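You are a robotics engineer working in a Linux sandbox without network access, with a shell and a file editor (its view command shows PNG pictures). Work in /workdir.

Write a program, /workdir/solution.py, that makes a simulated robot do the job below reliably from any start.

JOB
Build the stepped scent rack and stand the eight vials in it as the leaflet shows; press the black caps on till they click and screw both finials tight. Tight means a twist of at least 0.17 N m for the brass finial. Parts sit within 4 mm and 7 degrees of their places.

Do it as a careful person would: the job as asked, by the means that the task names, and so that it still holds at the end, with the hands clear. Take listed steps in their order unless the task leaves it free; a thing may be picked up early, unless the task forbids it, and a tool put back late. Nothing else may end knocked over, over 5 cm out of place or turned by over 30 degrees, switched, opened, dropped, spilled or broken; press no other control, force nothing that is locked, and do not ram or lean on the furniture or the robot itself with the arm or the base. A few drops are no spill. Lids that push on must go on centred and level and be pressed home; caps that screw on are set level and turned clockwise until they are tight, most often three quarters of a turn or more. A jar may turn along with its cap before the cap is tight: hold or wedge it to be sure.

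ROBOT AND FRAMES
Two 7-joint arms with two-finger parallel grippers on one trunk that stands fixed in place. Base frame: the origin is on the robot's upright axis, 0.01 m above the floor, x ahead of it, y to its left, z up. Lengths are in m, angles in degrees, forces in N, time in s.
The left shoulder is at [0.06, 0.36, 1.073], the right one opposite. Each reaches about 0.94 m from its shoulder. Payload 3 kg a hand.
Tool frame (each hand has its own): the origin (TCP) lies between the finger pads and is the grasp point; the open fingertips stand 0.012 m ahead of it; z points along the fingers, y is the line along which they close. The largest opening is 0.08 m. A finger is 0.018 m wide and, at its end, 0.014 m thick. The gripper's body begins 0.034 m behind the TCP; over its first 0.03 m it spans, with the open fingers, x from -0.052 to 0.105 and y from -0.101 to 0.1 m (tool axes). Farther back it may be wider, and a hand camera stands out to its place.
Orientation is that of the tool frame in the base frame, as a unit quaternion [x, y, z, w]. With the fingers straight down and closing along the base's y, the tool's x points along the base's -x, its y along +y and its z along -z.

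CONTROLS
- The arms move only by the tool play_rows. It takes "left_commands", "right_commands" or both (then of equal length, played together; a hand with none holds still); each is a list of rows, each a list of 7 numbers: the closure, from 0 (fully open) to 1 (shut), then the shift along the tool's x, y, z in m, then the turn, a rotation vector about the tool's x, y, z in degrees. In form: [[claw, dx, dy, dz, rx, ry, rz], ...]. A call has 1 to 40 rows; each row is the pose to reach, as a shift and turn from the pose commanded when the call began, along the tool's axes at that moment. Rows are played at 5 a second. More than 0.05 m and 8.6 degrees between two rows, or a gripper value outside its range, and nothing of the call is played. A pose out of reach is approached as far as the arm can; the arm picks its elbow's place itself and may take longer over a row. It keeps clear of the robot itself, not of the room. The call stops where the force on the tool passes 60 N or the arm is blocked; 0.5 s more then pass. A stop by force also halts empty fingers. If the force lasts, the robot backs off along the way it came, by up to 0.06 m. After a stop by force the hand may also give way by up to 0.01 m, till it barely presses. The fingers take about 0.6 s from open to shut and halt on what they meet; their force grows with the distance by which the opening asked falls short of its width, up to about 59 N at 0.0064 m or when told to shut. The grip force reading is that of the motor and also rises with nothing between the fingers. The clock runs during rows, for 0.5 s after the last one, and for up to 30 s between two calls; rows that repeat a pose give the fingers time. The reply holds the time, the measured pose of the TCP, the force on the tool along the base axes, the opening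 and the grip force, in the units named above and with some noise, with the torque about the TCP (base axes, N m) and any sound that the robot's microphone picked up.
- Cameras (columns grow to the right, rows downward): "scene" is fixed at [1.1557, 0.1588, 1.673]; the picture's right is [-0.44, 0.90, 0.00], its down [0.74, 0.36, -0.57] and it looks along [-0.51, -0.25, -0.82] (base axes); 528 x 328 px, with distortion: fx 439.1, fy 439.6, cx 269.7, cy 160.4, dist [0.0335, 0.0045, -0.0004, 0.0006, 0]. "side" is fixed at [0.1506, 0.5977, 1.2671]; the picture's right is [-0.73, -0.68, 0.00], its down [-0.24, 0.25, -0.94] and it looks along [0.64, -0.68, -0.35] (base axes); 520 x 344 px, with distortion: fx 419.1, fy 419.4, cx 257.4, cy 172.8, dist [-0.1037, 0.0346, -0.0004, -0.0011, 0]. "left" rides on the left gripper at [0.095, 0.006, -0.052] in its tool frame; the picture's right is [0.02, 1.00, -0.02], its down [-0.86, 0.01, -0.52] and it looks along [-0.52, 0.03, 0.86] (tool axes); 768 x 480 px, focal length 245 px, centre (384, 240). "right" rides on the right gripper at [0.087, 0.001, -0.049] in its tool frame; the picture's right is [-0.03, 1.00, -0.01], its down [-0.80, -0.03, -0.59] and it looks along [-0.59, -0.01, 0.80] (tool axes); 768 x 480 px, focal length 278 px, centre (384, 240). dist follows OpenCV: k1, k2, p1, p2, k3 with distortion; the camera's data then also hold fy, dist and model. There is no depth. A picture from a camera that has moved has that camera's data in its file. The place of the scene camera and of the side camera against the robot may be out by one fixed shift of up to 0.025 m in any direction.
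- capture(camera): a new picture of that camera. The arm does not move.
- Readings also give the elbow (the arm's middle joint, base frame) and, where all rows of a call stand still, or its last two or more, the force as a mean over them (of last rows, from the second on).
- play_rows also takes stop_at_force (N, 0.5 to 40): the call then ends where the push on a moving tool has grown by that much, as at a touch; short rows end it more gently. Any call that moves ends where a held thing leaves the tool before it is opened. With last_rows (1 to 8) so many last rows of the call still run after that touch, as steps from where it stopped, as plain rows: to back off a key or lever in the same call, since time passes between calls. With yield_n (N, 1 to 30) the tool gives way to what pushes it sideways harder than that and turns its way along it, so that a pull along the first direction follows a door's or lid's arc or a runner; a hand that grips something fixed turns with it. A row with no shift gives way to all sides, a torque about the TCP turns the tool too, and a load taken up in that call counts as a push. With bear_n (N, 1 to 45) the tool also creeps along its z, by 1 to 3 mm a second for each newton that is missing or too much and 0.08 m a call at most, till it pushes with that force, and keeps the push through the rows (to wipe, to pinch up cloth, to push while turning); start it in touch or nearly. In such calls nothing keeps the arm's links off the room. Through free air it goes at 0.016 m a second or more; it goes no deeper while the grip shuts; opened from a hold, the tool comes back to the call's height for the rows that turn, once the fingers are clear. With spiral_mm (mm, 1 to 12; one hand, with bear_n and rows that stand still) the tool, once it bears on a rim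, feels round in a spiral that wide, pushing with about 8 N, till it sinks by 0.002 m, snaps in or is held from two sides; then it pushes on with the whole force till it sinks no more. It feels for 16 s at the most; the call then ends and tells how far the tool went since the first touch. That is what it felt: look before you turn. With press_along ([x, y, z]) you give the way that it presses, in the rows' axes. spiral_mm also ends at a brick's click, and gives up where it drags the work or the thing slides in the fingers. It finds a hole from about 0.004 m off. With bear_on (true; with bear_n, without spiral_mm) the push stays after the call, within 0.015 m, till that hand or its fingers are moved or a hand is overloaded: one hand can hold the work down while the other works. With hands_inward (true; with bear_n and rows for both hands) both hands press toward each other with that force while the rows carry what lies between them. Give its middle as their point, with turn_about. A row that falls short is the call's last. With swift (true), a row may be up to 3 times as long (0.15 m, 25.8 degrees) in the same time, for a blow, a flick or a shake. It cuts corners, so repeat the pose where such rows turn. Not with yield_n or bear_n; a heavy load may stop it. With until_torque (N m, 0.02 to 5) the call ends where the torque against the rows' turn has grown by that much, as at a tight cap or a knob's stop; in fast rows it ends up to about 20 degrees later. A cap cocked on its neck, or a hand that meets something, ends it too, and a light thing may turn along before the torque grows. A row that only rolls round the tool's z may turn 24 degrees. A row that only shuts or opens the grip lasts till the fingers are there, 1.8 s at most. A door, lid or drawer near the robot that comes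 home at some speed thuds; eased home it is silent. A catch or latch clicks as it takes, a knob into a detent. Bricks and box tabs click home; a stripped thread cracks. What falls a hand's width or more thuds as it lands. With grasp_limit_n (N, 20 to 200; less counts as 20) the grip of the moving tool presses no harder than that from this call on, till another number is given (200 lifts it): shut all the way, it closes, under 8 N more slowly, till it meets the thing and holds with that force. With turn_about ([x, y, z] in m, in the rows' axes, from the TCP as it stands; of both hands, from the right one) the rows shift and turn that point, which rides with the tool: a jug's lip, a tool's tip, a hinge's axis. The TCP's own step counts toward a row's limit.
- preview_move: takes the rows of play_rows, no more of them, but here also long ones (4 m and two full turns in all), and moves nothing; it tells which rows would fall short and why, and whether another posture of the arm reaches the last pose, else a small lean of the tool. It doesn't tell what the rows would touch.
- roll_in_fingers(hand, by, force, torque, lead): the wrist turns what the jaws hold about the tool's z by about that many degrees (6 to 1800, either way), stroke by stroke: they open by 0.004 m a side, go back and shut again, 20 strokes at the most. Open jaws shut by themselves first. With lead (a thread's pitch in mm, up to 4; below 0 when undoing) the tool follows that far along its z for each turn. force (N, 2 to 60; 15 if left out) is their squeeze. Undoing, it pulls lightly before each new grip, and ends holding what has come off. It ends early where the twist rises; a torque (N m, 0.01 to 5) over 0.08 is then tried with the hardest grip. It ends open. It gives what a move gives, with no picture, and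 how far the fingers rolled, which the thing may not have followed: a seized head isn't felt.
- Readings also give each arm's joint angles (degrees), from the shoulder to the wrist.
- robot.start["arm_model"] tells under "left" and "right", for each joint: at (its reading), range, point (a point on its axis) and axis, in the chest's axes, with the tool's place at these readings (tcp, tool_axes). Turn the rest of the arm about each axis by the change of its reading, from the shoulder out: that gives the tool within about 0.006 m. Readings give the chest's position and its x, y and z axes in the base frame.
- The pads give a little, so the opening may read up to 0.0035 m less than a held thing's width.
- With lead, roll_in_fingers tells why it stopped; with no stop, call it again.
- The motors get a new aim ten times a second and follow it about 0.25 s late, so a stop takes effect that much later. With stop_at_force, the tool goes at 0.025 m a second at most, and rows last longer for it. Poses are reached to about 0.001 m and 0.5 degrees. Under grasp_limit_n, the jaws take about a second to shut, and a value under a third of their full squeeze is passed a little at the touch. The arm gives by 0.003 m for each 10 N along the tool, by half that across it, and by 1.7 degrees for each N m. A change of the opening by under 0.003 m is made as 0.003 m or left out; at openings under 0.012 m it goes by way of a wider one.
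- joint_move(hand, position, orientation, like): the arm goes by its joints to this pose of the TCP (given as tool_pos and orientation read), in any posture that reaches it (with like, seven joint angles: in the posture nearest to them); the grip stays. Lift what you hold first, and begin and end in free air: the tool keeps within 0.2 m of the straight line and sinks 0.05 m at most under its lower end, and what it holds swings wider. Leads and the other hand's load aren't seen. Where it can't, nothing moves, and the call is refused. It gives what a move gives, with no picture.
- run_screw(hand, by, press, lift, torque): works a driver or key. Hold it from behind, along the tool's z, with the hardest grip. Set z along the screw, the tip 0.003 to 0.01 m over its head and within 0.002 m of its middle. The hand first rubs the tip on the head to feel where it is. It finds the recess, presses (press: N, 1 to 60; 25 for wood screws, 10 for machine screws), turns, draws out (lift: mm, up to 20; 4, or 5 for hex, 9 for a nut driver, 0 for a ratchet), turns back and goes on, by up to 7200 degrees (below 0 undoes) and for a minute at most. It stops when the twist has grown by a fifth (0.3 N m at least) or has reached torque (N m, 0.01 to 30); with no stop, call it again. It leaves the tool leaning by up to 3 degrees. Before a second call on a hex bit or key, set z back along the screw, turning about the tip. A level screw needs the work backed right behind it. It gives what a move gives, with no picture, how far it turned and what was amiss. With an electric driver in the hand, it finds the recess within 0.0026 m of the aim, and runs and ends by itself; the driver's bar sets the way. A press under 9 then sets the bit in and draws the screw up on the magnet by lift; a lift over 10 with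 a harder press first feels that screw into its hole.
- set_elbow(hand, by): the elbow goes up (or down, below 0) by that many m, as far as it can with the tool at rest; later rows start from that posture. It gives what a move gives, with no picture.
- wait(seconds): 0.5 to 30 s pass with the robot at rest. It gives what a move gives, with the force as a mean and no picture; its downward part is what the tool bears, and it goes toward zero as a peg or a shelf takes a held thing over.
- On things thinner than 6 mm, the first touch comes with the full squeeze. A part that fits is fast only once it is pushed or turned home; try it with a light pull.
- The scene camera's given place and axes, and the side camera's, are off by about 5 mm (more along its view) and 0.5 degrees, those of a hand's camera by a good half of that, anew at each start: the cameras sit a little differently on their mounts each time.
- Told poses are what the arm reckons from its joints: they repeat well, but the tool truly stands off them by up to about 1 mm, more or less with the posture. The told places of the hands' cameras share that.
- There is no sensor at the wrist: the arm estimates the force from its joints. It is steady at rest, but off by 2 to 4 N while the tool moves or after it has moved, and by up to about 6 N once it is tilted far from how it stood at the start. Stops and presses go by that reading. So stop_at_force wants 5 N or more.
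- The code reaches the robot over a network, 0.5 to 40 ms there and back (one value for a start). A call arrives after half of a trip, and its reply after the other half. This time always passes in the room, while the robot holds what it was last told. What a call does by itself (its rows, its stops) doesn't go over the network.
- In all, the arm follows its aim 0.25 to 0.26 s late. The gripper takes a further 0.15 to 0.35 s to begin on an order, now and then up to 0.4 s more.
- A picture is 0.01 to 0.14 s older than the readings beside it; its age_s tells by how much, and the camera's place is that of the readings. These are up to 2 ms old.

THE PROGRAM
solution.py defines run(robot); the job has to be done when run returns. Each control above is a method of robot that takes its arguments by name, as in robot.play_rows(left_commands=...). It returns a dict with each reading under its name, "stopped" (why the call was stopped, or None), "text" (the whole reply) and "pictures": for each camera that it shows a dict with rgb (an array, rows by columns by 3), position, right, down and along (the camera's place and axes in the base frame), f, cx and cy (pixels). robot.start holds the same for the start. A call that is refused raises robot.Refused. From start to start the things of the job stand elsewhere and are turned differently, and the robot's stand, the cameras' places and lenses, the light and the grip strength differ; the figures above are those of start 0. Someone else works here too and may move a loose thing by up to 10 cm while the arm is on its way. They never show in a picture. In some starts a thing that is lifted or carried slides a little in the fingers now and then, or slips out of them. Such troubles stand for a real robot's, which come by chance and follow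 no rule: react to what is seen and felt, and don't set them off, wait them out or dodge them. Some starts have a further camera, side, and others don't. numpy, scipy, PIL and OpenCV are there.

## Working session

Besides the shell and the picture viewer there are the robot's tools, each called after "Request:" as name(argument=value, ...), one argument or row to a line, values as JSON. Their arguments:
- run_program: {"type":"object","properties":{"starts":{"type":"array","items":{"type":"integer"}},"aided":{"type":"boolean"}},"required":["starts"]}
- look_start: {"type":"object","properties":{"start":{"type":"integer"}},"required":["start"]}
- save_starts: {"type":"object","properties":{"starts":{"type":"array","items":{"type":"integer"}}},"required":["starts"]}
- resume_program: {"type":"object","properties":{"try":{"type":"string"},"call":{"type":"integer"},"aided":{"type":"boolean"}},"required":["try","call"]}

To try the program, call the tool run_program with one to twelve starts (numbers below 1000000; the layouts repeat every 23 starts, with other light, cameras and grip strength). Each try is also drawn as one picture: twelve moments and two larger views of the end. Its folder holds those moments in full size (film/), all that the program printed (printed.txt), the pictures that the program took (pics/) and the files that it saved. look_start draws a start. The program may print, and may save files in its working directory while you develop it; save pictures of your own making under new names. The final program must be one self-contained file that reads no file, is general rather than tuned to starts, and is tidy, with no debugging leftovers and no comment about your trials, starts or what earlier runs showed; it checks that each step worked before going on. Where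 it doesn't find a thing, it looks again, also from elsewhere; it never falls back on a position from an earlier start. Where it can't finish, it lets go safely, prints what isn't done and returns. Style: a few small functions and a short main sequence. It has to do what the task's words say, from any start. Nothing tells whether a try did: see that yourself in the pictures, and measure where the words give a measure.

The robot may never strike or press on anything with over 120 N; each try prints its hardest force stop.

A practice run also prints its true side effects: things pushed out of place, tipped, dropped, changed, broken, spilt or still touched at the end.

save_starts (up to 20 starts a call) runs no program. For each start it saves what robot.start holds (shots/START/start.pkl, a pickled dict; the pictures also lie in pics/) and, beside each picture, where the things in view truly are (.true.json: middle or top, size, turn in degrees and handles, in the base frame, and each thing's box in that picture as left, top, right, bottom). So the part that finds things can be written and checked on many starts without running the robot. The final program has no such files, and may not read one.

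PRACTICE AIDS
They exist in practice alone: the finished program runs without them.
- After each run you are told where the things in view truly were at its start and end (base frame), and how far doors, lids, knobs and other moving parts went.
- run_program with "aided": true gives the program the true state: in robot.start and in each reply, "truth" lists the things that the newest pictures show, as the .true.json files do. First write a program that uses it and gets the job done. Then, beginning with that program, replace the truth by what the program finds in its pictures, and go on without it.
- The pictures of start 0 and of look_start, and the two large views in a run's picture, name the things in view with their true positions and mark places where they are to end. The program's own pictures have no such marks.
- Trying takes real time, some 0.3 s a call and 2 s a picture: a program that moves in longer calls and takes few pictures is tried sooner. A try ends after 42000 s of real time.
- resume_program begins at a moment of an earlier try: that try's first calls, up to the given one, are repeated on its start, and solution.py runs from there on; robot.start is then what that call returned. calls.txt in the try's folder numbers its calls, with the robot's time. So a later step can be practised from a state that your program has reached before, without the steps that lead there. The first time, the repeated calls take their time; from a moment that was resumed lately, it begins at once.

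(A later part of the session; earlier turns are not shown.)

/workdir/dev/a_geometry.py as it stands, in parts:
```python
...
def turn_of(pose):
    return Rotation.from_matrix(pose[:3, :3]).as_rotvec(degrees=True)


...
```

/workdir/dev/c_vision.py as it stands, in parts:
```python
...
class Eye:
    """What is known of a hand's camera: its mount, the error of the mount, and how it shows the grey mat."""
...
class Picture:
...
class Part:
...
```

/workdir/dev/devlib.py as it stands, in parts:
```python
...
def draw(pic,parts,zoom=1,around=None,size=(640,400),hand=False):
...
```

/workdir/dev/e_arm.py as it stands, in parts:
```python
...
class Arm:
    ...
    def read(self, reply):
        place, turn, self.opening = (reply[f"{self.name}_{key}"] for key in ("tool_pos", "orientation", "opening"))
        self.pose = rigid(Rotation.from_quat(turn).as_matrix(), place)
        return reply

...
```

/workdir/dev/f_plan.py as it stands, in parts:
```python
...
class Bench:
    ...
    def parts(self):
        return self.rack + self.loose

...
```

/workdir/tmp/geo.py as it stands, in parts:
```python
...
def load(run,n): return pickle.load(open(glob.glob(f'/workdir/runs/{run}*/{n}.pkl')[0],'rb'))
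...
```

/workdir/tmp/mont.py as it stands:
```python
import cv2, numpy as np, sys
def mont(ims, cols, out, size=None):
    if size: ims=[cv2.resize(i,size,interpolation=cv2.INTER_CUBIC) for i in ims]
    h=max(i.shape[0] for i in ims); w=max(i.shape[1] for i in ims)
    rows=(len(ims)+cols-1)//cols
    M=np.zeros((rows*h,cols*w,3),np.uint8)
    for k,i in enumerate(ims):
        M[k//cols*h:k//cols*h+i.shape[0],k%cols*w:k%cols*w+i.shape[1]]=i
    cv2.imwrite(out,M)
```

```bash
cd /workdir && cat >> dev/devlib.py <<'E'
def rp(run,n):
    d=pickle.load(open(glob.glob(f'/workdir/runs/{run}*/p{n:03d}.pkl')[0] if '_' not in str(run) else f'/workdir/runs/{run}/p{n:03d}.pkl','rb'))
    e=Eye(d['eye'][0]); e.error,e.grey=d['eye'][1:]; T=d['told']
    p=Picture(dict(rgb=cv2.imdecode(d['png'],1),f=d['f'],cx=d['centre'][0]+.5,cy=d['centre'][1]+.5,right=T[:3,0],down=T[:3,1],along=T[:3,2],position=T[:3,3]),e,round(d['open'],4))
    p.d=d
    if 'parts' in d:
        p.parts=[Part(*a) for a in d['parts']]; p.rack=p.parts[:d['rack']]
        for q,h in zip(p.parts,d['held']): q.held=h
    return p
E
cat > dev/t18.py <<'E'
exec(open('/workdir/dev/devlib.py').read())
a,b,c=rp('011',16),rp('011',18),rp('011',20)
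ims=[draw(a,a.rack,1,None,(768,480)),draw(b,c.rack,1,None,(768,480))]
print(a.rack[0].middle,a.rack[0].shape.scale,a.eye.error[:3,3],turn_of(a.eye.error))
mont(ims,2,'/workdir/tmp/m1.png')
E
python dev/t18.py; grep -n "heard" runs/011_start19/printed.txt | cut -c1-100
```

```text
[ 0.784  -0.3525  0.847 ] 0.92992268838233 [ 0.0005  0.0001 -0.0025] [-0.1929 -0.2292  0.4559]
88:150/41 press 15 [-0.8  0.4  0.8] heard: snap | touch
106:179/47 press 10 [-0.6  0.2  0.4] heard: snap | touch
126:210/53 press 15 [-1.1 -0.2  1.9] heard: snap | touch
129:213/53 press 40 [ 0.6 -0.4 -0.3] heard: pop | touch
```

View /workdir/tmp/m1.png

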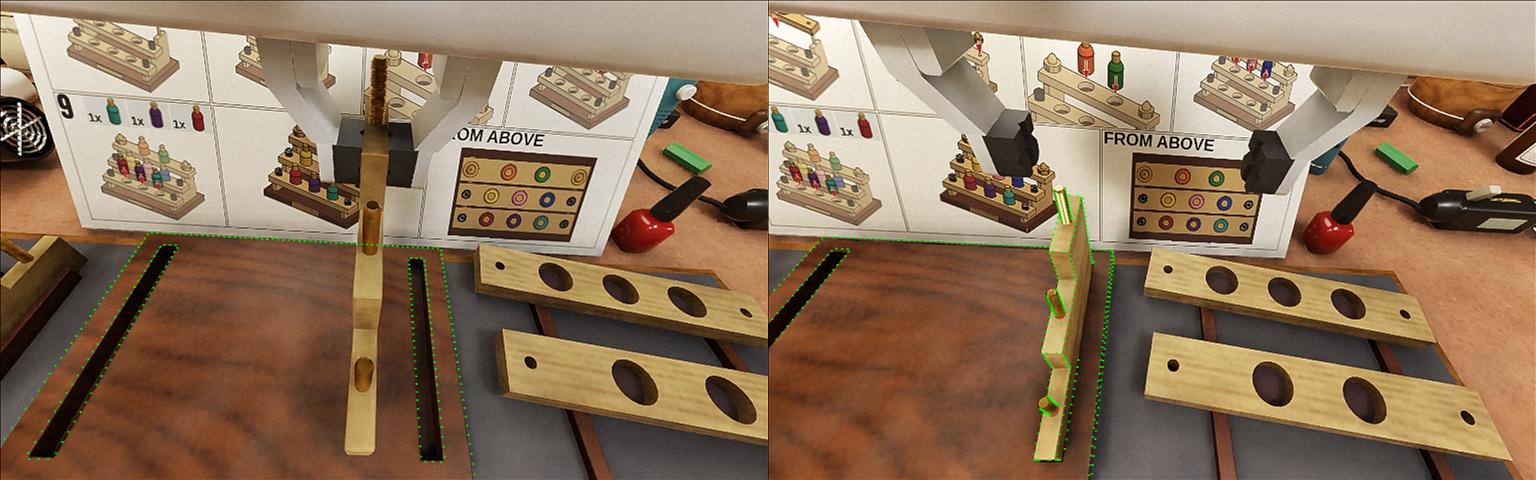

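```bash
cd /workdir && ls dev && wc -l dev/*.py
```

```text
a_geometry.py
b_shapes.py
base0.py
both.sh
c_vision.py
d_search.py
dbg.py
devlib.py
e_arm.py
f_plan.py
g_job.py
mk.sh
t1.py
t10.py
t11.py
t12.py
t13.py
t14.py
t15.py
t16.py
t17.py
t18.py
t2.py
t3.py
t4.py
t5.py
t6.py
t7.py
t8.py
t9.py
v.py
x1.py
x2.py
xlib.py
   88 dev/a_geometry.py
  194 dev/b_shapes.py
   29 dev/base0.py
  198 dev/c_vision.py
  108 dev/d_search.py
   46 dev/dbg.py
   62 dev/devlib.py
   75 dev/e_arm.py
  126 dev/f_plan.py
  260 dev/g_job.py
    9 dev/t1.py
   29 dev/t10.py
   11 dev/t11.py
    7 dev/t12.py
   12 dev/t13.py
   10 dev/t14.py
   14 dev/t15.py
    6 dev/t16.py
   25 dev/t17.py
    5 dev/t18.py
   54 dev/t2.py
   35 dev/t3.py
   54 dev/t4.py
    6 dev/t5.py
   13 dev/t6.py
   14 dev/t7.py
   17 dev/t8.py
   13 dev/t9.py
    7 dev/v.py
   27 dev/x1.py
   26 dev/x2.py
   19 dev/xlib.py
 1599 total
```

```bash
cd /workdir && cat dev/a_geometry.py dev/b_shapes.py
```

```text
"""Builds the stepped scent rack and stands the vials in it as the leaflet shows.

The hand cameras find each part by colour and place it by fitting its outline.
Grasps are chosen for reach and clearance, and each step is checked before the next.
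"""
import collections
import copy
import functools
import itertools
import math

import cv2
import numpy as np
from scipy.optimize import least_squares, linear_sum_assignment
from scipy.spatial.transform import Rotation

MM = 0.001
X, Y, Z = np.eye(3)


class Trouble(Exception):
    """A step did not work."""


# ---------------------------------------------------------------- poses (4 x 4)

def rigid(axes=np.eye(3), place=(0, 0, 0)):
    result = np.eye(4)
    result[:3, :3], result[:3, 3] = axes, place
    return result


def pose_at(place=(0, 0, 0), yaw=0.0, pitch=0.0, roll=0.0):
    (a, b, c), (d, e, f) = (trig(np.radians([yaw, pitch, roll])) for trig in (np.cos, np.sin))
    return rigid([[a * b, a * e * f - d * c, a * e * c + d * f],
                  [d * b, d * e * f + a * c, d * e * c - a * f],
                  [-e, b * f, b * c]], place)


def tool_at(place, yaw=0.0, lean=0.0):
    """Fingers down, the camera facing along yaw; a positive lean points the fingers that way."""
    return pose_at(place, yaw, 180 - lean)


def inverse(pose):
    return rigid(pose[:3, :3].T, -pose[:3, 3] @ pose[:3, :3])


def apply(pose, points):
    return np.asarray(points) @ pose[:3, :3].T + pose[:3, 3]


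def shifted(pose, by):
    return rigid(pose[:3, :3], pose[:3, 3] + by)


def twist(step):
    return rigid(Rotation.from_rotvec(step[3:6]).as_matrix(), step[:3])


def turn_of(pose):
    return Rotation.from_matrix(pose[:3, :3]).as_rotvec(degrees=True)


def yaw_of(pose):
    return math.degrees(math.atan2(-pose[0, 1], pose[1, 1]))


def tilt_of(pose):
    return math.degrees(math.acos(np.clip(pose[2, 2], -1, 1)))


def wrapped(angle):
    return (angle + 180) % 360 - 180


def length(vectors):
    return np.linalg.norm(vectors, axis=-1)


def unit(vectors):
    return vectors / (length(vectors)[..., None] + 1e-12)


def grid(*axes):
    return np.stack(np.meshgrid(*axes, indexing="ij"), -1)


# ---------------------------------------------------------------- shapes (given in mm)

class Shape:
    """A solid of blocks and turned pieces, with the edges that a camera sees of it."""

    def __init__(self, scale=1.0, spacing=4.0):
        self.scale, self.size, self.spacing = scale, scale * MM, spacing
        self.boxes, self.round = np.zeros((0, 2, 3)), np.zeros(0, bool)
        self.creases = np.zeros((0, 4, 3))  # point, tangent and the normals of both faces
        self.flanks = np.zeros((0, 6))  # point on the axis, radius and the profile's slope

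    def solid(self, low, high, is_round=False):
        self.boxes = np.concatenate([self.boxes, np.sort([[low, high]], 1) * self.size])
        self.round = np.append(self.round, is_round)
        return self

    def crease(self, points, tangent, first, second):
        rows = np.stack(np.broadcast_arrays(points * self.size, tangent, first, second), 1)
        self.creases = np.concatenate([self.creases, rows])
        return self

    def line(self, start, end, first=Z, second=Z):
        along = np.subtract(end, start)
        count = max(2, round(length(along) / self.spacing))
        return self.crease(start + np.outer((np.arange(count) + 0.5) / count, along), unit(along), first, second)

    def frame(self, x, y, centre):
        corners = np.array([(-x, -y, 0), (x, -y, 0), (x, y, 0), (-x, y, 0)]) + centre
        for start, end in zip(corners, np.roll(corners, 1, 0)):
            self.line(start, end)
        return self

    def ring(self, centre, radius, first=(0, 1), second=(0, 1)):
        angles = np.linspace(0, 2 * np.pi, int(10 + 2 * radius), endpoint=False)
        out = np.outer(np.cos(angles), X) + np.outer(np.sin(angles), Y)
        return self.crease(centre + radius * out, np.cross(Z, out), *(r * out + z * Z for r, z in (first, second)))

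    def block(self, low, high):
        ends, axes = np.array([low, high], float), np.eye(3)
        for along, i, j in itertools.product(range(3), (0, 1), (0, 1)):
            a, b = (along + 1) % 3, (along + 2) % 3
            corner = ends[i, a] * axes[a] + ends[j, b] * axes[b]
            self.line(*(corner + np.outer(ends[:, along], axes[along])), (2 * i - 1) * axes[a], (2 * j - 1) * axes[b])
        self.solid(low, high)
        seams = (self.distances(self.creases[:, 0]) < 1e-5).sum(1) > 1
        self.creases = self.creases[~seams]
        return self

    def turned(self, profile, rims=(), x=0.0):
        """A piece turned about z from (radius, height) corners; rims names the sharp ones."""
        profile = np.array(profile, float)
        slopes = unit(np.diff(profile, axis=0))
        for start, end, slope in zip(profile, profile[1:], slopes):
            count = max(1, round(length(end - start) / 2))
            for radius, z in start + np.outer((np.arange(count) + 0.5) / count, end - start):
                self.flanks = np.vstack([self.flanks, [*np.array([x, 0, z, radius]) * self.size, *slope]])
            radius = (start[0] + end[0]) / 2
            if end[1] > start[1]:
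                self.solid((x - radius, -radius, start[1]), (x + radius, radius, end[1]), True)
        normals = [(0, -1), *((dz, -dr) for dr, dz in slopes), (0, 1)]
        for i in rims:
            self.ring((x, 0, profile[i, 1]), profile[i, 0], normals[i], normals[i + 1])
        return self

    def bounds(self):
        return np.array([self.boxes[:, 0].min(0), self.boxes[:, 1].max(0)])

    def distances(self, points):
        """Signed distance from each point to each solid."""
        half = (self.boxes[:, 1] - self.boxes[:, 0]) / 2
        offset = abs(points[:, None] - self.boxes.mean(1))
        offset[:, self.round, 0] = length(offset[:, self.round, :2])
        offset[:, self.round, 1] = 0
        return length(np.maximum(offset - half, 0)) + np.minimum((offset - half).max(2), 0)

    def skin(self):
        """Points spread over the surface."""
        points = []
        for (low, high), is_round in zip(self.boxes, self.round):
            step = 3 * MM + min(high - low) / 10
            cube = grid(*(np.linspace(-1, 1, 2 + int(span / step)) for span in high - low)).reshape(-1, 3)
            cube = cube[abs(cube).max(1) == 1]
            if is_round:
                cube[:, :2] = unit(cube[:, :2]) * abs(cube[:, :2]).max(1, keepdims=True)
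            points.append((low + high + cube * (high - low)) / 2)
        return np.concatenate(points)

    def hides(self, points, eye, margin):
        """Which points have a solid, grown by the margin, between them and the eye."""
        half = (self.boxes[:, 1] - self.boxes[:, 0]) / 2
        half[self.round, :2] *= 0.9 if margin > 0 else 0.7
        rate = 1 / (eye - points + 1e-12)[:, None]
        middle, spread = (self.boxes.mean(1) - points[:, None]) * rate, np.maximum(half + margin, 0) * abs(rate)
        return (np.maximum((middle - spread).max(2), 0) < np.minimum((middle + spread).min(2), 0.7)).any(1)

    def outline(self, eye):
        """Points and tangents of the edges seen from the eye."""
        facing = np.einsum("nkj,nj->nk", self.creases[:, 2:], eye - self.creases[:, 0]).max(1) > 0
        points, tangents = [self.creases[facing, 0]], [self.creases[facing, 1]]
        view, (radius, dr, dz) = eye - self.flanks[:, :3], self.flanks[:, 3:].T
        cosine = (radius * dz + view[:, 2] * dr) / (length(view[:, :2]) * dz + 1e-12)
        seen = abs(cosine) < 0.9
        for sign in (-1, 1):
            angle = np.arctan2(view[:, 1], view[:, 0]) + sign * np.arccos(np.clip(cosine, -1, 1))
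            out = np.outer(np.cos(angle), X) + np.outer(np.sin(angle), Y)
            points.append((self.flanks[:, :3] + radius[:, None] * out)[seen])
            tangents.append((dr[:, None] * out + np.outer(dz, Z))[seen])
        points, tangents = np.concatenate(points), np.concatenate(tangents)
        clear = ~self.hides(points, eye, -0.3 * MM)
        return points[clear], tangents[clear]


SPAN = 90.0  # from the middle of the rack to a side
BASE_TOP, SLOT_FLOOR = 18.0, 6.0
STEPS = ((-40.0, 27.8), (0.0, 55.8), (40.0, 83.8))  # place of the pin and height of the step, front to back
PIN = 23.2
RAIL_TOP, WELL_FLOOR = 14.0, 4.0
WELLS = {"three well rail": (-48.0, 0.0, 48.0), "two well rail": (-28.0, 28.0)}
RAILS = ("three well rail", "three well rail", "two well rail")


def base_shape(scale):
    shape = Shape(scale).block((-71.7, -109.8, 1.4), (71.7, 109.8, BASE_TOP))
    for y in (-SPAN, SPAN):
        shape.frame(61, 5.9, (0, y, BASE_TOP))
    return shape


def side_shape(scale):
    shape = Shape(scale)
    for x, top in STEPS:
        shape.block((x - 20, -5, 0), (x + 20, 5, top))
    for x, top in STEPS:
        shape.turned([(2.6, top), (2.6, top + PIN)], x=x)
    return shape


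def rail_shape(scale, wells):
    shape = Shape(scale).block((-18.5, -105, 0), (18.5, 105, RAIL_TOP))
    for y, radius in [(-SPAN, 3.5), (SPAN, 3.5), *((y, 12.6) for y in wells)]:
        shape.ring((0, y, RAIL_TOP), radius)
    return shape


def mat_shape(scale):
    """The table and the mat with its battens, from where the base lies at first."""
    shape = Shape(scale).solid((-200, -900, -40), (600, 900, -8.4)).solid((-155, -366, -40), (78.5, 366, 0))
    for y in (-316, -186):
        shape.solid((-142, y - 4.5, -9), (67, y + 4.5, 7))
    for y in (151.5, 168.5, 203.5, 220.5):
        shape.solid((-42, y - 2.5, -9), (42, y + 2.5, 12))
    return shape.solid((90, -900, -9), (600, -260, 85)).solid((160, 160, -9), (600, 900, 90))  # room for other things


def leaflet_shape(scale):
    """The leaflet, from the middle of its drawing of the rack from above."""
    shape = Shape(scale).solid((-110, -220, -200), (620, 710, 0)).frame(71.7, 109.8, (0, 0, 0))
    for (x, _), kind in zip(STEPS, RAILS):
        for y in WELLS[kind]:
            shape.ring((x, y, 0), 12.6)
    return shape


def shape_of(kind, scale):
    if kind in WELLS:
        return rail_shape(scale, WELLS[kind])
    if kind == "cap":
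        return Shape(scale).turned([(8, 0.4), (8, 12), (5, 14.1), (2, 15)], (0, 1))
    if kind == "finial":
        profile = [(7, 0), (7, 3), (12.4, 3), (12.4, 13.2), (6, 13.2), (6.9, 17), (5.8, 21), (1, 27.5)]
        return Shape(scale).turned(profile, (0, 2, 3)).ring((0, 0, 0), 2.9, (0, -1), (0, -1))
    if kind == "vial":
        return Shape(scale).turned([(11.9, 1.3), (11.9, 33), (10.3, 36), (8.2, 39), (6, 39.6), (6, 51.8)], (0, 5))
    return {"base": base_shape, "side": side_shape, "mat": mat_shape, "leaflet": leaflet_shape}[kind](scale)


@functools.lru_cache(None)
def hand_shape(opening):
    """The gripper in its tool frame; its edges are those of the fingers that its camera sees."""
    shape, gap = Shape(spacing=1.0), opening / MM / 2
    for s in (-1, 1):
        for x, inner, outer, near, far in ((6, 0, 14, 9, 12), (9, 0, 14.3, -6, 9.5), (10.5, 4, 19, -12, -6),
                                           (10.5, 4, 23, -18, -12), (10.5, 0, 26.5, -34, -18)):
            shape.solid((-x, s * (gap + inner), near), (x, s * (gap + outer), far))
        for (y0, z0), (y1, z1) in (((8.8, -5), (8.8, 8)), ((8, 9), (0, 9)), ((14, -5), (14, 8)),
                                   ((16, -7), (25.4, -21))):
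            shape.line((9, s * (gap + y0), z0), (9, s * (gap + y1), z1), X, X)
    shape.solid((-22, -102, -60), (22, 102, -34)).solid((-32, -104, -126), (32, 104, -60))
    shape.solid((-53, -20, -100), (-30, 20, -54)).solid((-48, -48, -250), (48, 48, -100), True)
    return shape.solid((72, -22, -90), (116, 22, -46)).solid((30, -12, -105), (72, 12, -68))
```

```bash
cd /workdir && cat dev/c_vision.py dev/d_search.py
```

```text
# ---------------------------------------------------------------- pictures

class Eye:
    """What is known of a hand's camera: its mount, the error of the mount, and how it shows the grey mat."""

    def __init__(self, mount):
        self.mount, self.error, self.grey = mount, np.eye(4), np.log([110.0, 103.0, 100.0])


def told_pose(shot):
    left, _, right = np.linalg.svd(np.stack([shot["right"], shot["down"], shot["along"]], 1))
    return rigid(left @ right, shot["position"])


class Picture:
    def __init__(self, shot, eye, opening):
        self.rgb, self.eye, self.hand = np.asarray(shot["rgb"], np.uint8), eye, hand_shape(opening)
        self.smooth = cv2.GaussianBlur(self.rgb.astype(np.float32), (0, 0), 0.6)
        self.focal, self.centre = shot["f"], np.array([shot["cx"], shot["cy"]]) - 0.5
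        self.told = told_pose(shot)
        self.tool, self.load = self.told @ inverse(eye.mount), None

    @property
    def pose(self):
        return self.told @ self.eye.error

    def project(self, points):
        seen = apply(inverse(self.pose), points)
        return self.centre + self.focal * seen[..., :2] / np.maximum(seen[..., 2:], 1e-4)

    def rays(self, pixels):
        return unit(np.insert((pixels - self.centre) / self.focal, 2, 1, -1)) @ self.pose[:3, :3].T

    def flow(self):
        """The edges' strength and doubled direction at each pixel."""
        u, v = (cv2.Sobel(self.smooth, -1, *order) / 4 for order in ((1, 0), (0, 1)))
        scale = (u * u + v * v).sum(2) + (0.08 * (length(self.smooth) + 50)) ** 2
        return cv2.GaussianBlur(np.dstack([(u * u - v * v).sum(2), (2 * u * v).sum(2)]) / scale[..., None], (0, 0), 1.3)

    def sample(self, pixels, image=None):
        image, pixels = self.smooth if image is None else image, np.clip(pixels, -9, 9999).astype(np.float32)
        return cv2.remap(image, pixels, None, cv2.INTER_LINEAR, borderMode=cv2.BORDER_REPLICATE)

    def tint(self, points):
        """Brightness, red over green and green over blue, as logarithms against the mat."""
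        light = np.log(self.sample(self.project(points)) + 12) - self.eye.grey
        return light @ np.array([[0.4, 1, 0], [0.4, -1, 1], [0.2, 0, -1]])

    def frames(self, points):
        return (abs(self.project(points) - self.centre) < self.centre - 3).all(-1)

    def shows(self, points, others=()):
        """Which points are in the frame and hidden neither by the hand nor by the other parts."""
        clear, eye = self.frames(points), self.pose[:3, 3]
        for shape, pose in [(self.hand, self.tool), *((part.shape, part.pose) for part in (*others, self.load) if part)]:
            back = inverse(pose)
            local, local_eye = apply(back, points), apply(back, eye)
            low, high = shape.bounds
            aside = length(np.cross(unit(local - local_eye), (low + high) / 2 - local_eye))
            near = clear & (aside < length(high - low) / 2 + MM)
            clear[near] = ~shape.hides(local[near], local_eye, 0.7 * MM)
        return clear

    def edges(self, pixels, normals, span):
        """Offsets and strengths (0 to 1) of the strongest edges within span pixels along each normal."""
        steps = np.arange(-span - 1, span + 1.1, 0.5)
        line = pixels[:, None] + steps[:, None] * normals[:, None]
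        colour = sum(self.sample(line + k * normals[:, None, ::-1] * (1, -1)) for k in (-1.2, 0, 1.2)) / 3
        slope = length(colour[:, 2:] - colour[:, :-2])
        before, here, after = slope[:, :-2], slope[:, 1:-1], slope[:, 2:]
        contrast = here / (length(colour[:, 2:-2]) + 50) * ((here >= before) & (here > after))
        offsets = steps[2:-2] + np.clip(0.25 * (after - before) / (2 * here - before - after + 1e-6), -0.5, 0.5)
        best = np.argsort(-contrast, 1)[:, :5]
        contrast = np.take_along_axis(contrast, best, 1)
        return np.take_along_axis(offsets, best, 1), contrast ** 2 / (contrast ** 2 + 0.045 ** 2)


def edge_evidence(picture, points, tangents, pivot, play, widest):
    """The edges near an outline, and how far its points move in the picture for each unit of play."""
    pixels = picture.project(points)
    normals = unit(picture.project(points + 1e-4 * tangents) - pixels)[:, ::-1] * (1, -1)
    lever, axes = points - pivot[:3, 3], pivot[:3, :3].T
    moves = [*axes, *(np.cross(axis, lever) for axis in axes), lever]
    rates = np.stack([((picture.project(points + 1e-5 * m) - pixels) * normals).sum(1) / 1e-5 for m in moves], 1) * play
    span = round(min(widest, 3 + 2.2 * np.percentile(length(rates), 80)))
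    return (rates, *picture.edges(pixels, normals, span))


def best_step(evidence, starts):
    """The step, in units of play, that lays the outline on the edges, and the share of it that finds an edge."""
    rates, offsets, strengths = (np.concatenate(column).astype(np.float32) for column in zip(*evidence))
    steps = np.random.default_rng(0).normal(size=(starts, 7)).astype(np.float32) * (np.arange(starts) > 0)[:, None]
    coarsest = max(1.5, 0.35 * np.median(length(rates))) if starts > 1 else 1.3
    for blur in np.geomspace(coarsest, 0.8, 9).tolist():
        miss = offsets - (steps @ rates.T)[..., None]
        match = strengths * np.exp(-0.5 * (miss / blur) ** 2)
        share = match / (match.sum(2, keepdims=True) + 0.25) * min(1.0, 150 / len(rates)) / blur ** 2
        stiffness = (rates.T * share.sum(2)[:, None]) @ rates + np.eye(7, dtype=np.float32)
        steps = steps + np.linalg.solve(stiffness, ((share * miss).sum(2) @ rates - steps)[..., None])[..., 0]
    support = match.max(2).mean(1)
    best = np.argmax(support - 0.004 * (steps ** 2).sum(1))
    return steps[best].astype(float), float(support[best])


def play_of(shift, turn=0.0, growth=0.0):
    """How far a fit may shift (mm), turn (degrees) and grow a part."""
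    return np.r_[np.ones(3) * shift * MM, np.ones(3) * np.radians(turn), growth]


def fit(parts, pictures, play, others=(), around=None, radius=1.0):
    """Moves the parts as one till their outline lies on the pictures' edges; returns the share of it that does."""
    for starts, widest in ((40, 40), (1, 4)):
        pivot, evidence = pose_at(parts[0].middle if around is None else around, yaw_of(parts[0].pose)), []
        for picture in pictures:
            points, tangents = np.concatenate([part.outline(picture, others) for part in parts], 1)
            near = np.flatnonzero(length(points - pivot[:3, 3]) < radius)
            near = near[::1 + (starts > 1) * (len(near) * len(pictures) // 600)]
            if len(near) > 11:
                evidence.append(edge_evidence(picture, points[near], tangents[near], pivot, play, widest))
        if not evidence:
            return 0.0
        step, support = best_step(evidence, starts)
        for part in parts:
            part.pose = pivot @ twist(step * play) @ inverse(pivot) @ part.pose
            if play[6]:
                part.shape = shape_of(part.kind, part.shape.scale * (1 + step[6] * play[6]))
    return support


def shared_features(pictures):
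    """For pairs of pictures, the pixels at which both show the same spots."""
    sift, pairs = cv2.SIFT_create(1200), []
    found = [(p, *sift.detectAndCompute(cv2.cvtColor(p.rgb, cv2.COLOR_RGB2GRAY), None)) for p in pictures]
    for (first, spots, looks), (second, other_spots, other_looks) in itertools.combinations(found, 2):
        matches = [a for a, b in cv2.BFMatcher().knnMatch(looks, other_looks, k=2) if a.distance < 0.75 * b.distance]
        here = np.reshape([spots[m.queryIdx].pt for m in matches], (-1, 2)) - 0.25
        there = np.reshape([other_spots[m.trainIdx].pt for m in matches], (-1, 2)) - 0.25
        sound = (abs(ray_miss(first, here, second, there)) < 8) & (length(here - there) > 4)
        pairs.append((first, here[sound], second, there[sound]))
    return pairs


def ray_miss(first, here, second, there):
    """By how many pixels the rays through matching pixels fail to meet."""
    baseline, a, b = second.pose[:3, 3] - first.pose[:3, 3], first.rays(here), second.rays(there)
    across = np.cross(baseline, a)
    return first.focal * (across * b).sum(1) / (np.hypot(length(across), length(np.cross(baseline, b))) + 1e-9)


def calibrate(eye, pictures):
    """Finds the camera's true mount: its place from the fingers it sees, its aim from the room."""
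    pairs, play = shared_features(pictures), play_of(3.0)
    for starts in (40, 1, 1):
        evidence = [edge_evidence(p, apply(p.tool, p.hand.creases[:, 0]), p.hand.creases[:, 1] @ p.tool[:3, :3].T,
                                  p.tool, play, max(4, starts)) for p in pictures]
        placed = inverse(twist(best_step(evidence, starts)[0] * play)) @ eye.mount @ eye.error

        def misses(turn):
            eye.error = inverse(eye.mount) @ twist(np.r_[0, 0, 0, turn]) @ placed
            return np.concatenate([turn * 100, *(ray_miss(*pair) for pair in pairs)])
        misses(least_squares(misses, np.zeros(3), loss="cauchy", f_scale=0.6, x_scale=0.005).x)


class Part:
    def __init__(self, kind, colour, pose, scale):
        self.kind, self.colour, self.pose, self.shape = kind, colour, pose, shape_of(kind, scale)
        self.name = f"{colour} {kind}"

    @property
    def middle(self):
        return apply(self.pose, self.shape.bounds.mean(0))

    def at(self, x=0.0, y=0.0, z=0.0):
        """The pose of a spot of the part, given in the mm of its shape."""
        return self.pose @ pose_at(np.array([x, y, z]) * self.shape.size)

    def moved(self, pose):
        other = copy.copy(self)
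        other.pose = pose
        return other

    def outline(self, picture, others):
        """Points and tangents of the edges that a picture shows of the part."""
        points, tangents = self.shape.outline(apply(inverse(self.pose), picture.pose[:3, 3]))
        points = apply(self.pose, points)
        seen = picture.shows(points, [other for other in others if other is not self])
        return points[seen], tangents[seen] @ self.pose[:3, :3].T

    def gaps(self, points, most=0.03):
        """Signed distance from the part to each point, as far as it matters."""
        local, (low, high) = apply(inverse(self.pose), points), self.shape.bounds
        near = ((local > low - most) & (local < high + most)).all(-1)
        gaps = np.full(near.shape, most)
        gaps[near] = self.shape.distances(local[near]).min(1, initial=most)
        return gaps


# ---------------------------------------------------------------- finding things

VIAL_TINTS = {"red": (-0.48, 1.24, 0.08), "orange": (-0.16, 0.7, 0.83), "yellow": (0.17, 0.14, 1.36),
              "green": (-0.37, -0.7, 0.85), "teal": (-0.23, -0.96, 0.1), "blue": (-0.45, -0.24, -0.83),
              "purple": (-0.43, 0.62, -0.75), "pink": (0.29, 0.46, -0.15)}
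TINTS = {**VIAL_TINTS, "walnut": (-0.2, 0.39, 0.32), "oak": (-0.17, 0.29, 0.53), "maple": (0.5, 0.08, 0.41),
         "black": (-0.8, 0.03, 0.09), "brass": (-0.05, 0.3, 0.85), "grey": (0, 0, 0), "table": (0.43, 0.22, 0.35)}
ROUND = ("cap", "finial", "vial")


def resemblance(tints, colour):
    wanted = np.array(TINTS[colour])
    spread = np.r_[0.2 + 0.25 * abs(wanted[0]), 0.04, 0.07] + 0.15 * length(wanted[1:])
    return (1 + (tints - wanted) ** 2 @ (2 * spread) ** -2) ** -3


def likeness(pictures, points, colour):
    """How much a grid of points looks like this colour and no other, from all sides (0 to 1)."""
    seen, tints = (np.array([ask(picture, points) for picture in pictures]) for ask in (Picture.frames, Picture.tint))
    like, tints = np.zeros(seen.shape), tints[seen]
    like[seen] = resemblance(tints, colour) / (0.1 + sum(resemblance(tints, each) for each in TINTS))
    return like.sum(0) / (seen.sum(0) + 0.5)


def edge_votes(pictures, shape, poses):
    """For many poses at once, a rough measure of how well the pictures' edges run along the shape's."""
    points, tangents = shape.outline(inverse(poses[0])[:3, 2] * 0.3)
    few = slice(None, None, 1 + len(points) // 50)
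    points, tangents = (each[few] @ poses[:, :3, :3].transpose(0, 2, 1) for each in (points, tangents))
    points, votes, count = points + poses[:, None, :3, 3], 0, 1
    for picture in pictures:
        pixels, seen = picture.project(points), picture.frames(points)
        u, v = unit(picture.project(points + 1e-4 * tangents) - pixels).transpose(2, 0, 1)
        flow = picture.sample(pixels, picture.flow)
        votes, count = votes + (seen * (flow[..., 0] * (v * v - u * u) - flow[..., 1] * 2 * u * v)).mean(1), count + seen.mean(1)
    return votes / count


def rest_poses(part):
    """For each face that the part may rest on, its poses at all headings."""
    low, high = part.shape.bounds
    if part.kind in ROUND:
        lying = pose_at(Z * high[0], 0, 90) @ pose_at(-(low + high) / 2)
        return [[np.eye(4)], [pose_at(yaw=yaw) @ lying for yaw in range(0, 360, 20)]]
    return [[pose_at(yaw=yaw) for yaw in range(-90, 270 if part.kind == "side" else 90, 6)]]


def candidates(part, pictures, ground, others):
    """Poses on a grid of ground points at which the part's colour fills its shape and edges bound it."""
    cell, size = length(ground[1, 0, :2] - ground[0, 0, :2]), length(np.ptp(part.shape.bounds, axis=0))
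    across = np.arange(-round(size / 2 / cell) - 3, round(size / 2 / cell) + 4) * cell
    layer, section = ground + 9 * MM * Z, grid(across, across, [9 * MM])[:, :, 0]
    like = likeness(pictures, layer, part.colour)
    for other in others:
        like[other.gaps(layer) < cell] = 0
    for poses in rest_poses(part):
        zones = [(gap < 0, abs(gap / cell - 2) < 1) for gap in (part.moved(pose).gaps(section) for pose in poses)]
        scores = np.array([cv2.filter2D(like, -1, inside / inside.sum() - 0.9 * rim / rim.sum()) for inside, rim in zones])
        k, i, j = np.unravel_index(np.argsort(-scores, None)[:400 + scores.size // 300], scores.shape)
        poses, places = np.array(poses)[k], ground[i, j]
        poses[:, :3, 3] += places
        merits = np.sqrt(np.maximum(scores[k, i, j], 0) * np.maximum(edge_votes(pictures, part.shape, poses), 0))
        for _ in range(6):
            best = merits.argmax()
            yield merits[best], poses[best]
            merits[(length(places - places[best]) < 3.5 * cell) & (poses[:, :3, 1] @ poses[best, :3, 1] > 0.5)] = 0


def settle(part, pictures, others):
    """Fits a loose part, which is free to turn only in the ways that its resting face allows."""
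    turn = {"base": (0, 0, 3), "side": (1.5, 1, 3)}.get(part.kind, 12 if part.kind in ROUND else (2, 10, 3))
    for _ in range(2):
        support = fit([part], pictures, play_of(4.0, turn, 0.03 * (part.kind == "base")), others)
    if part.kind in ROUND and tilt_of(part.pose) < 20:
        upright = part.moved(pose_at(part.middle - Z * part.shape.bounds.mean(0)[2], yaw_of(part.pose)))
        if fit([upright], pictures, play_of(1.0), [other for other in others if other is not part]) > support - 0.04:
            part.pose = upright.pose
    return support


def search(part, pictures, grounds, others=()):
    """Moves the part to where the pictures show it best; returns how well they do (0 to 1)."""
    others = [other for other in others if other is not part]
    found = sorted((each for ground in grounds for each in candidates(part, pictures, ground, others)), key=lambda c: -c[0])
    trials = [(merit, part.moved(pose)) for merit, pose in found[:8] if merit >= 0.6 * found[0][0]]
    part.fits = [(settle(trial, pictures, others), merit, trial) for merit, trial in trials]
    support, merit, best = max(part.fits, key=lambda each: each[0] + each[1])
    part.pose, part.shape = best.pose, best.shape
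    return support * (merit > 0.1)


def read_leaflet(leaflet, pictures):
    """The colour of the vial in each well, front row first and from right to left."""
    if fit([leaflet], pictures, play_of(4.0, 1.0)) < 0.45:
        raise Trouble("the leaflet's view from above is not seen")
    circle = Shape(1 / MM).ring((0, 0, 0), 9.0).creases[:, 0]
    rings = np.array([circle + (x, y, 0) for (x, _), kind in zip(STEPS, RAILS) for y in WELLS[kind]])
    rings = apply(leaflet.pose, rings * leaflet.shape.size)
    printed, known = np.median(np.hstack([p.tint(rings) for p in pictures]), 1), np.array([*VIAL_TINTS.values()])
    printed, known = ((tints - tints.mean(0)) / tints.std(0) * (0.5, 1, 1) for tints in (printed, known))
    misfit = length(printed[:, None] - known)
    wells, colours = linear_sum_assignment(misfit ** 2)
    leaflet.misfit = misfit[wells, colours], np.sort(misfit)[:, 1]
    if misfit[wells, colours].max() > 1.2:
        raise Trouble("the leaflet's colours are not clear")
    return [list(VIAL_TINTS)[index] for index in colours]
```

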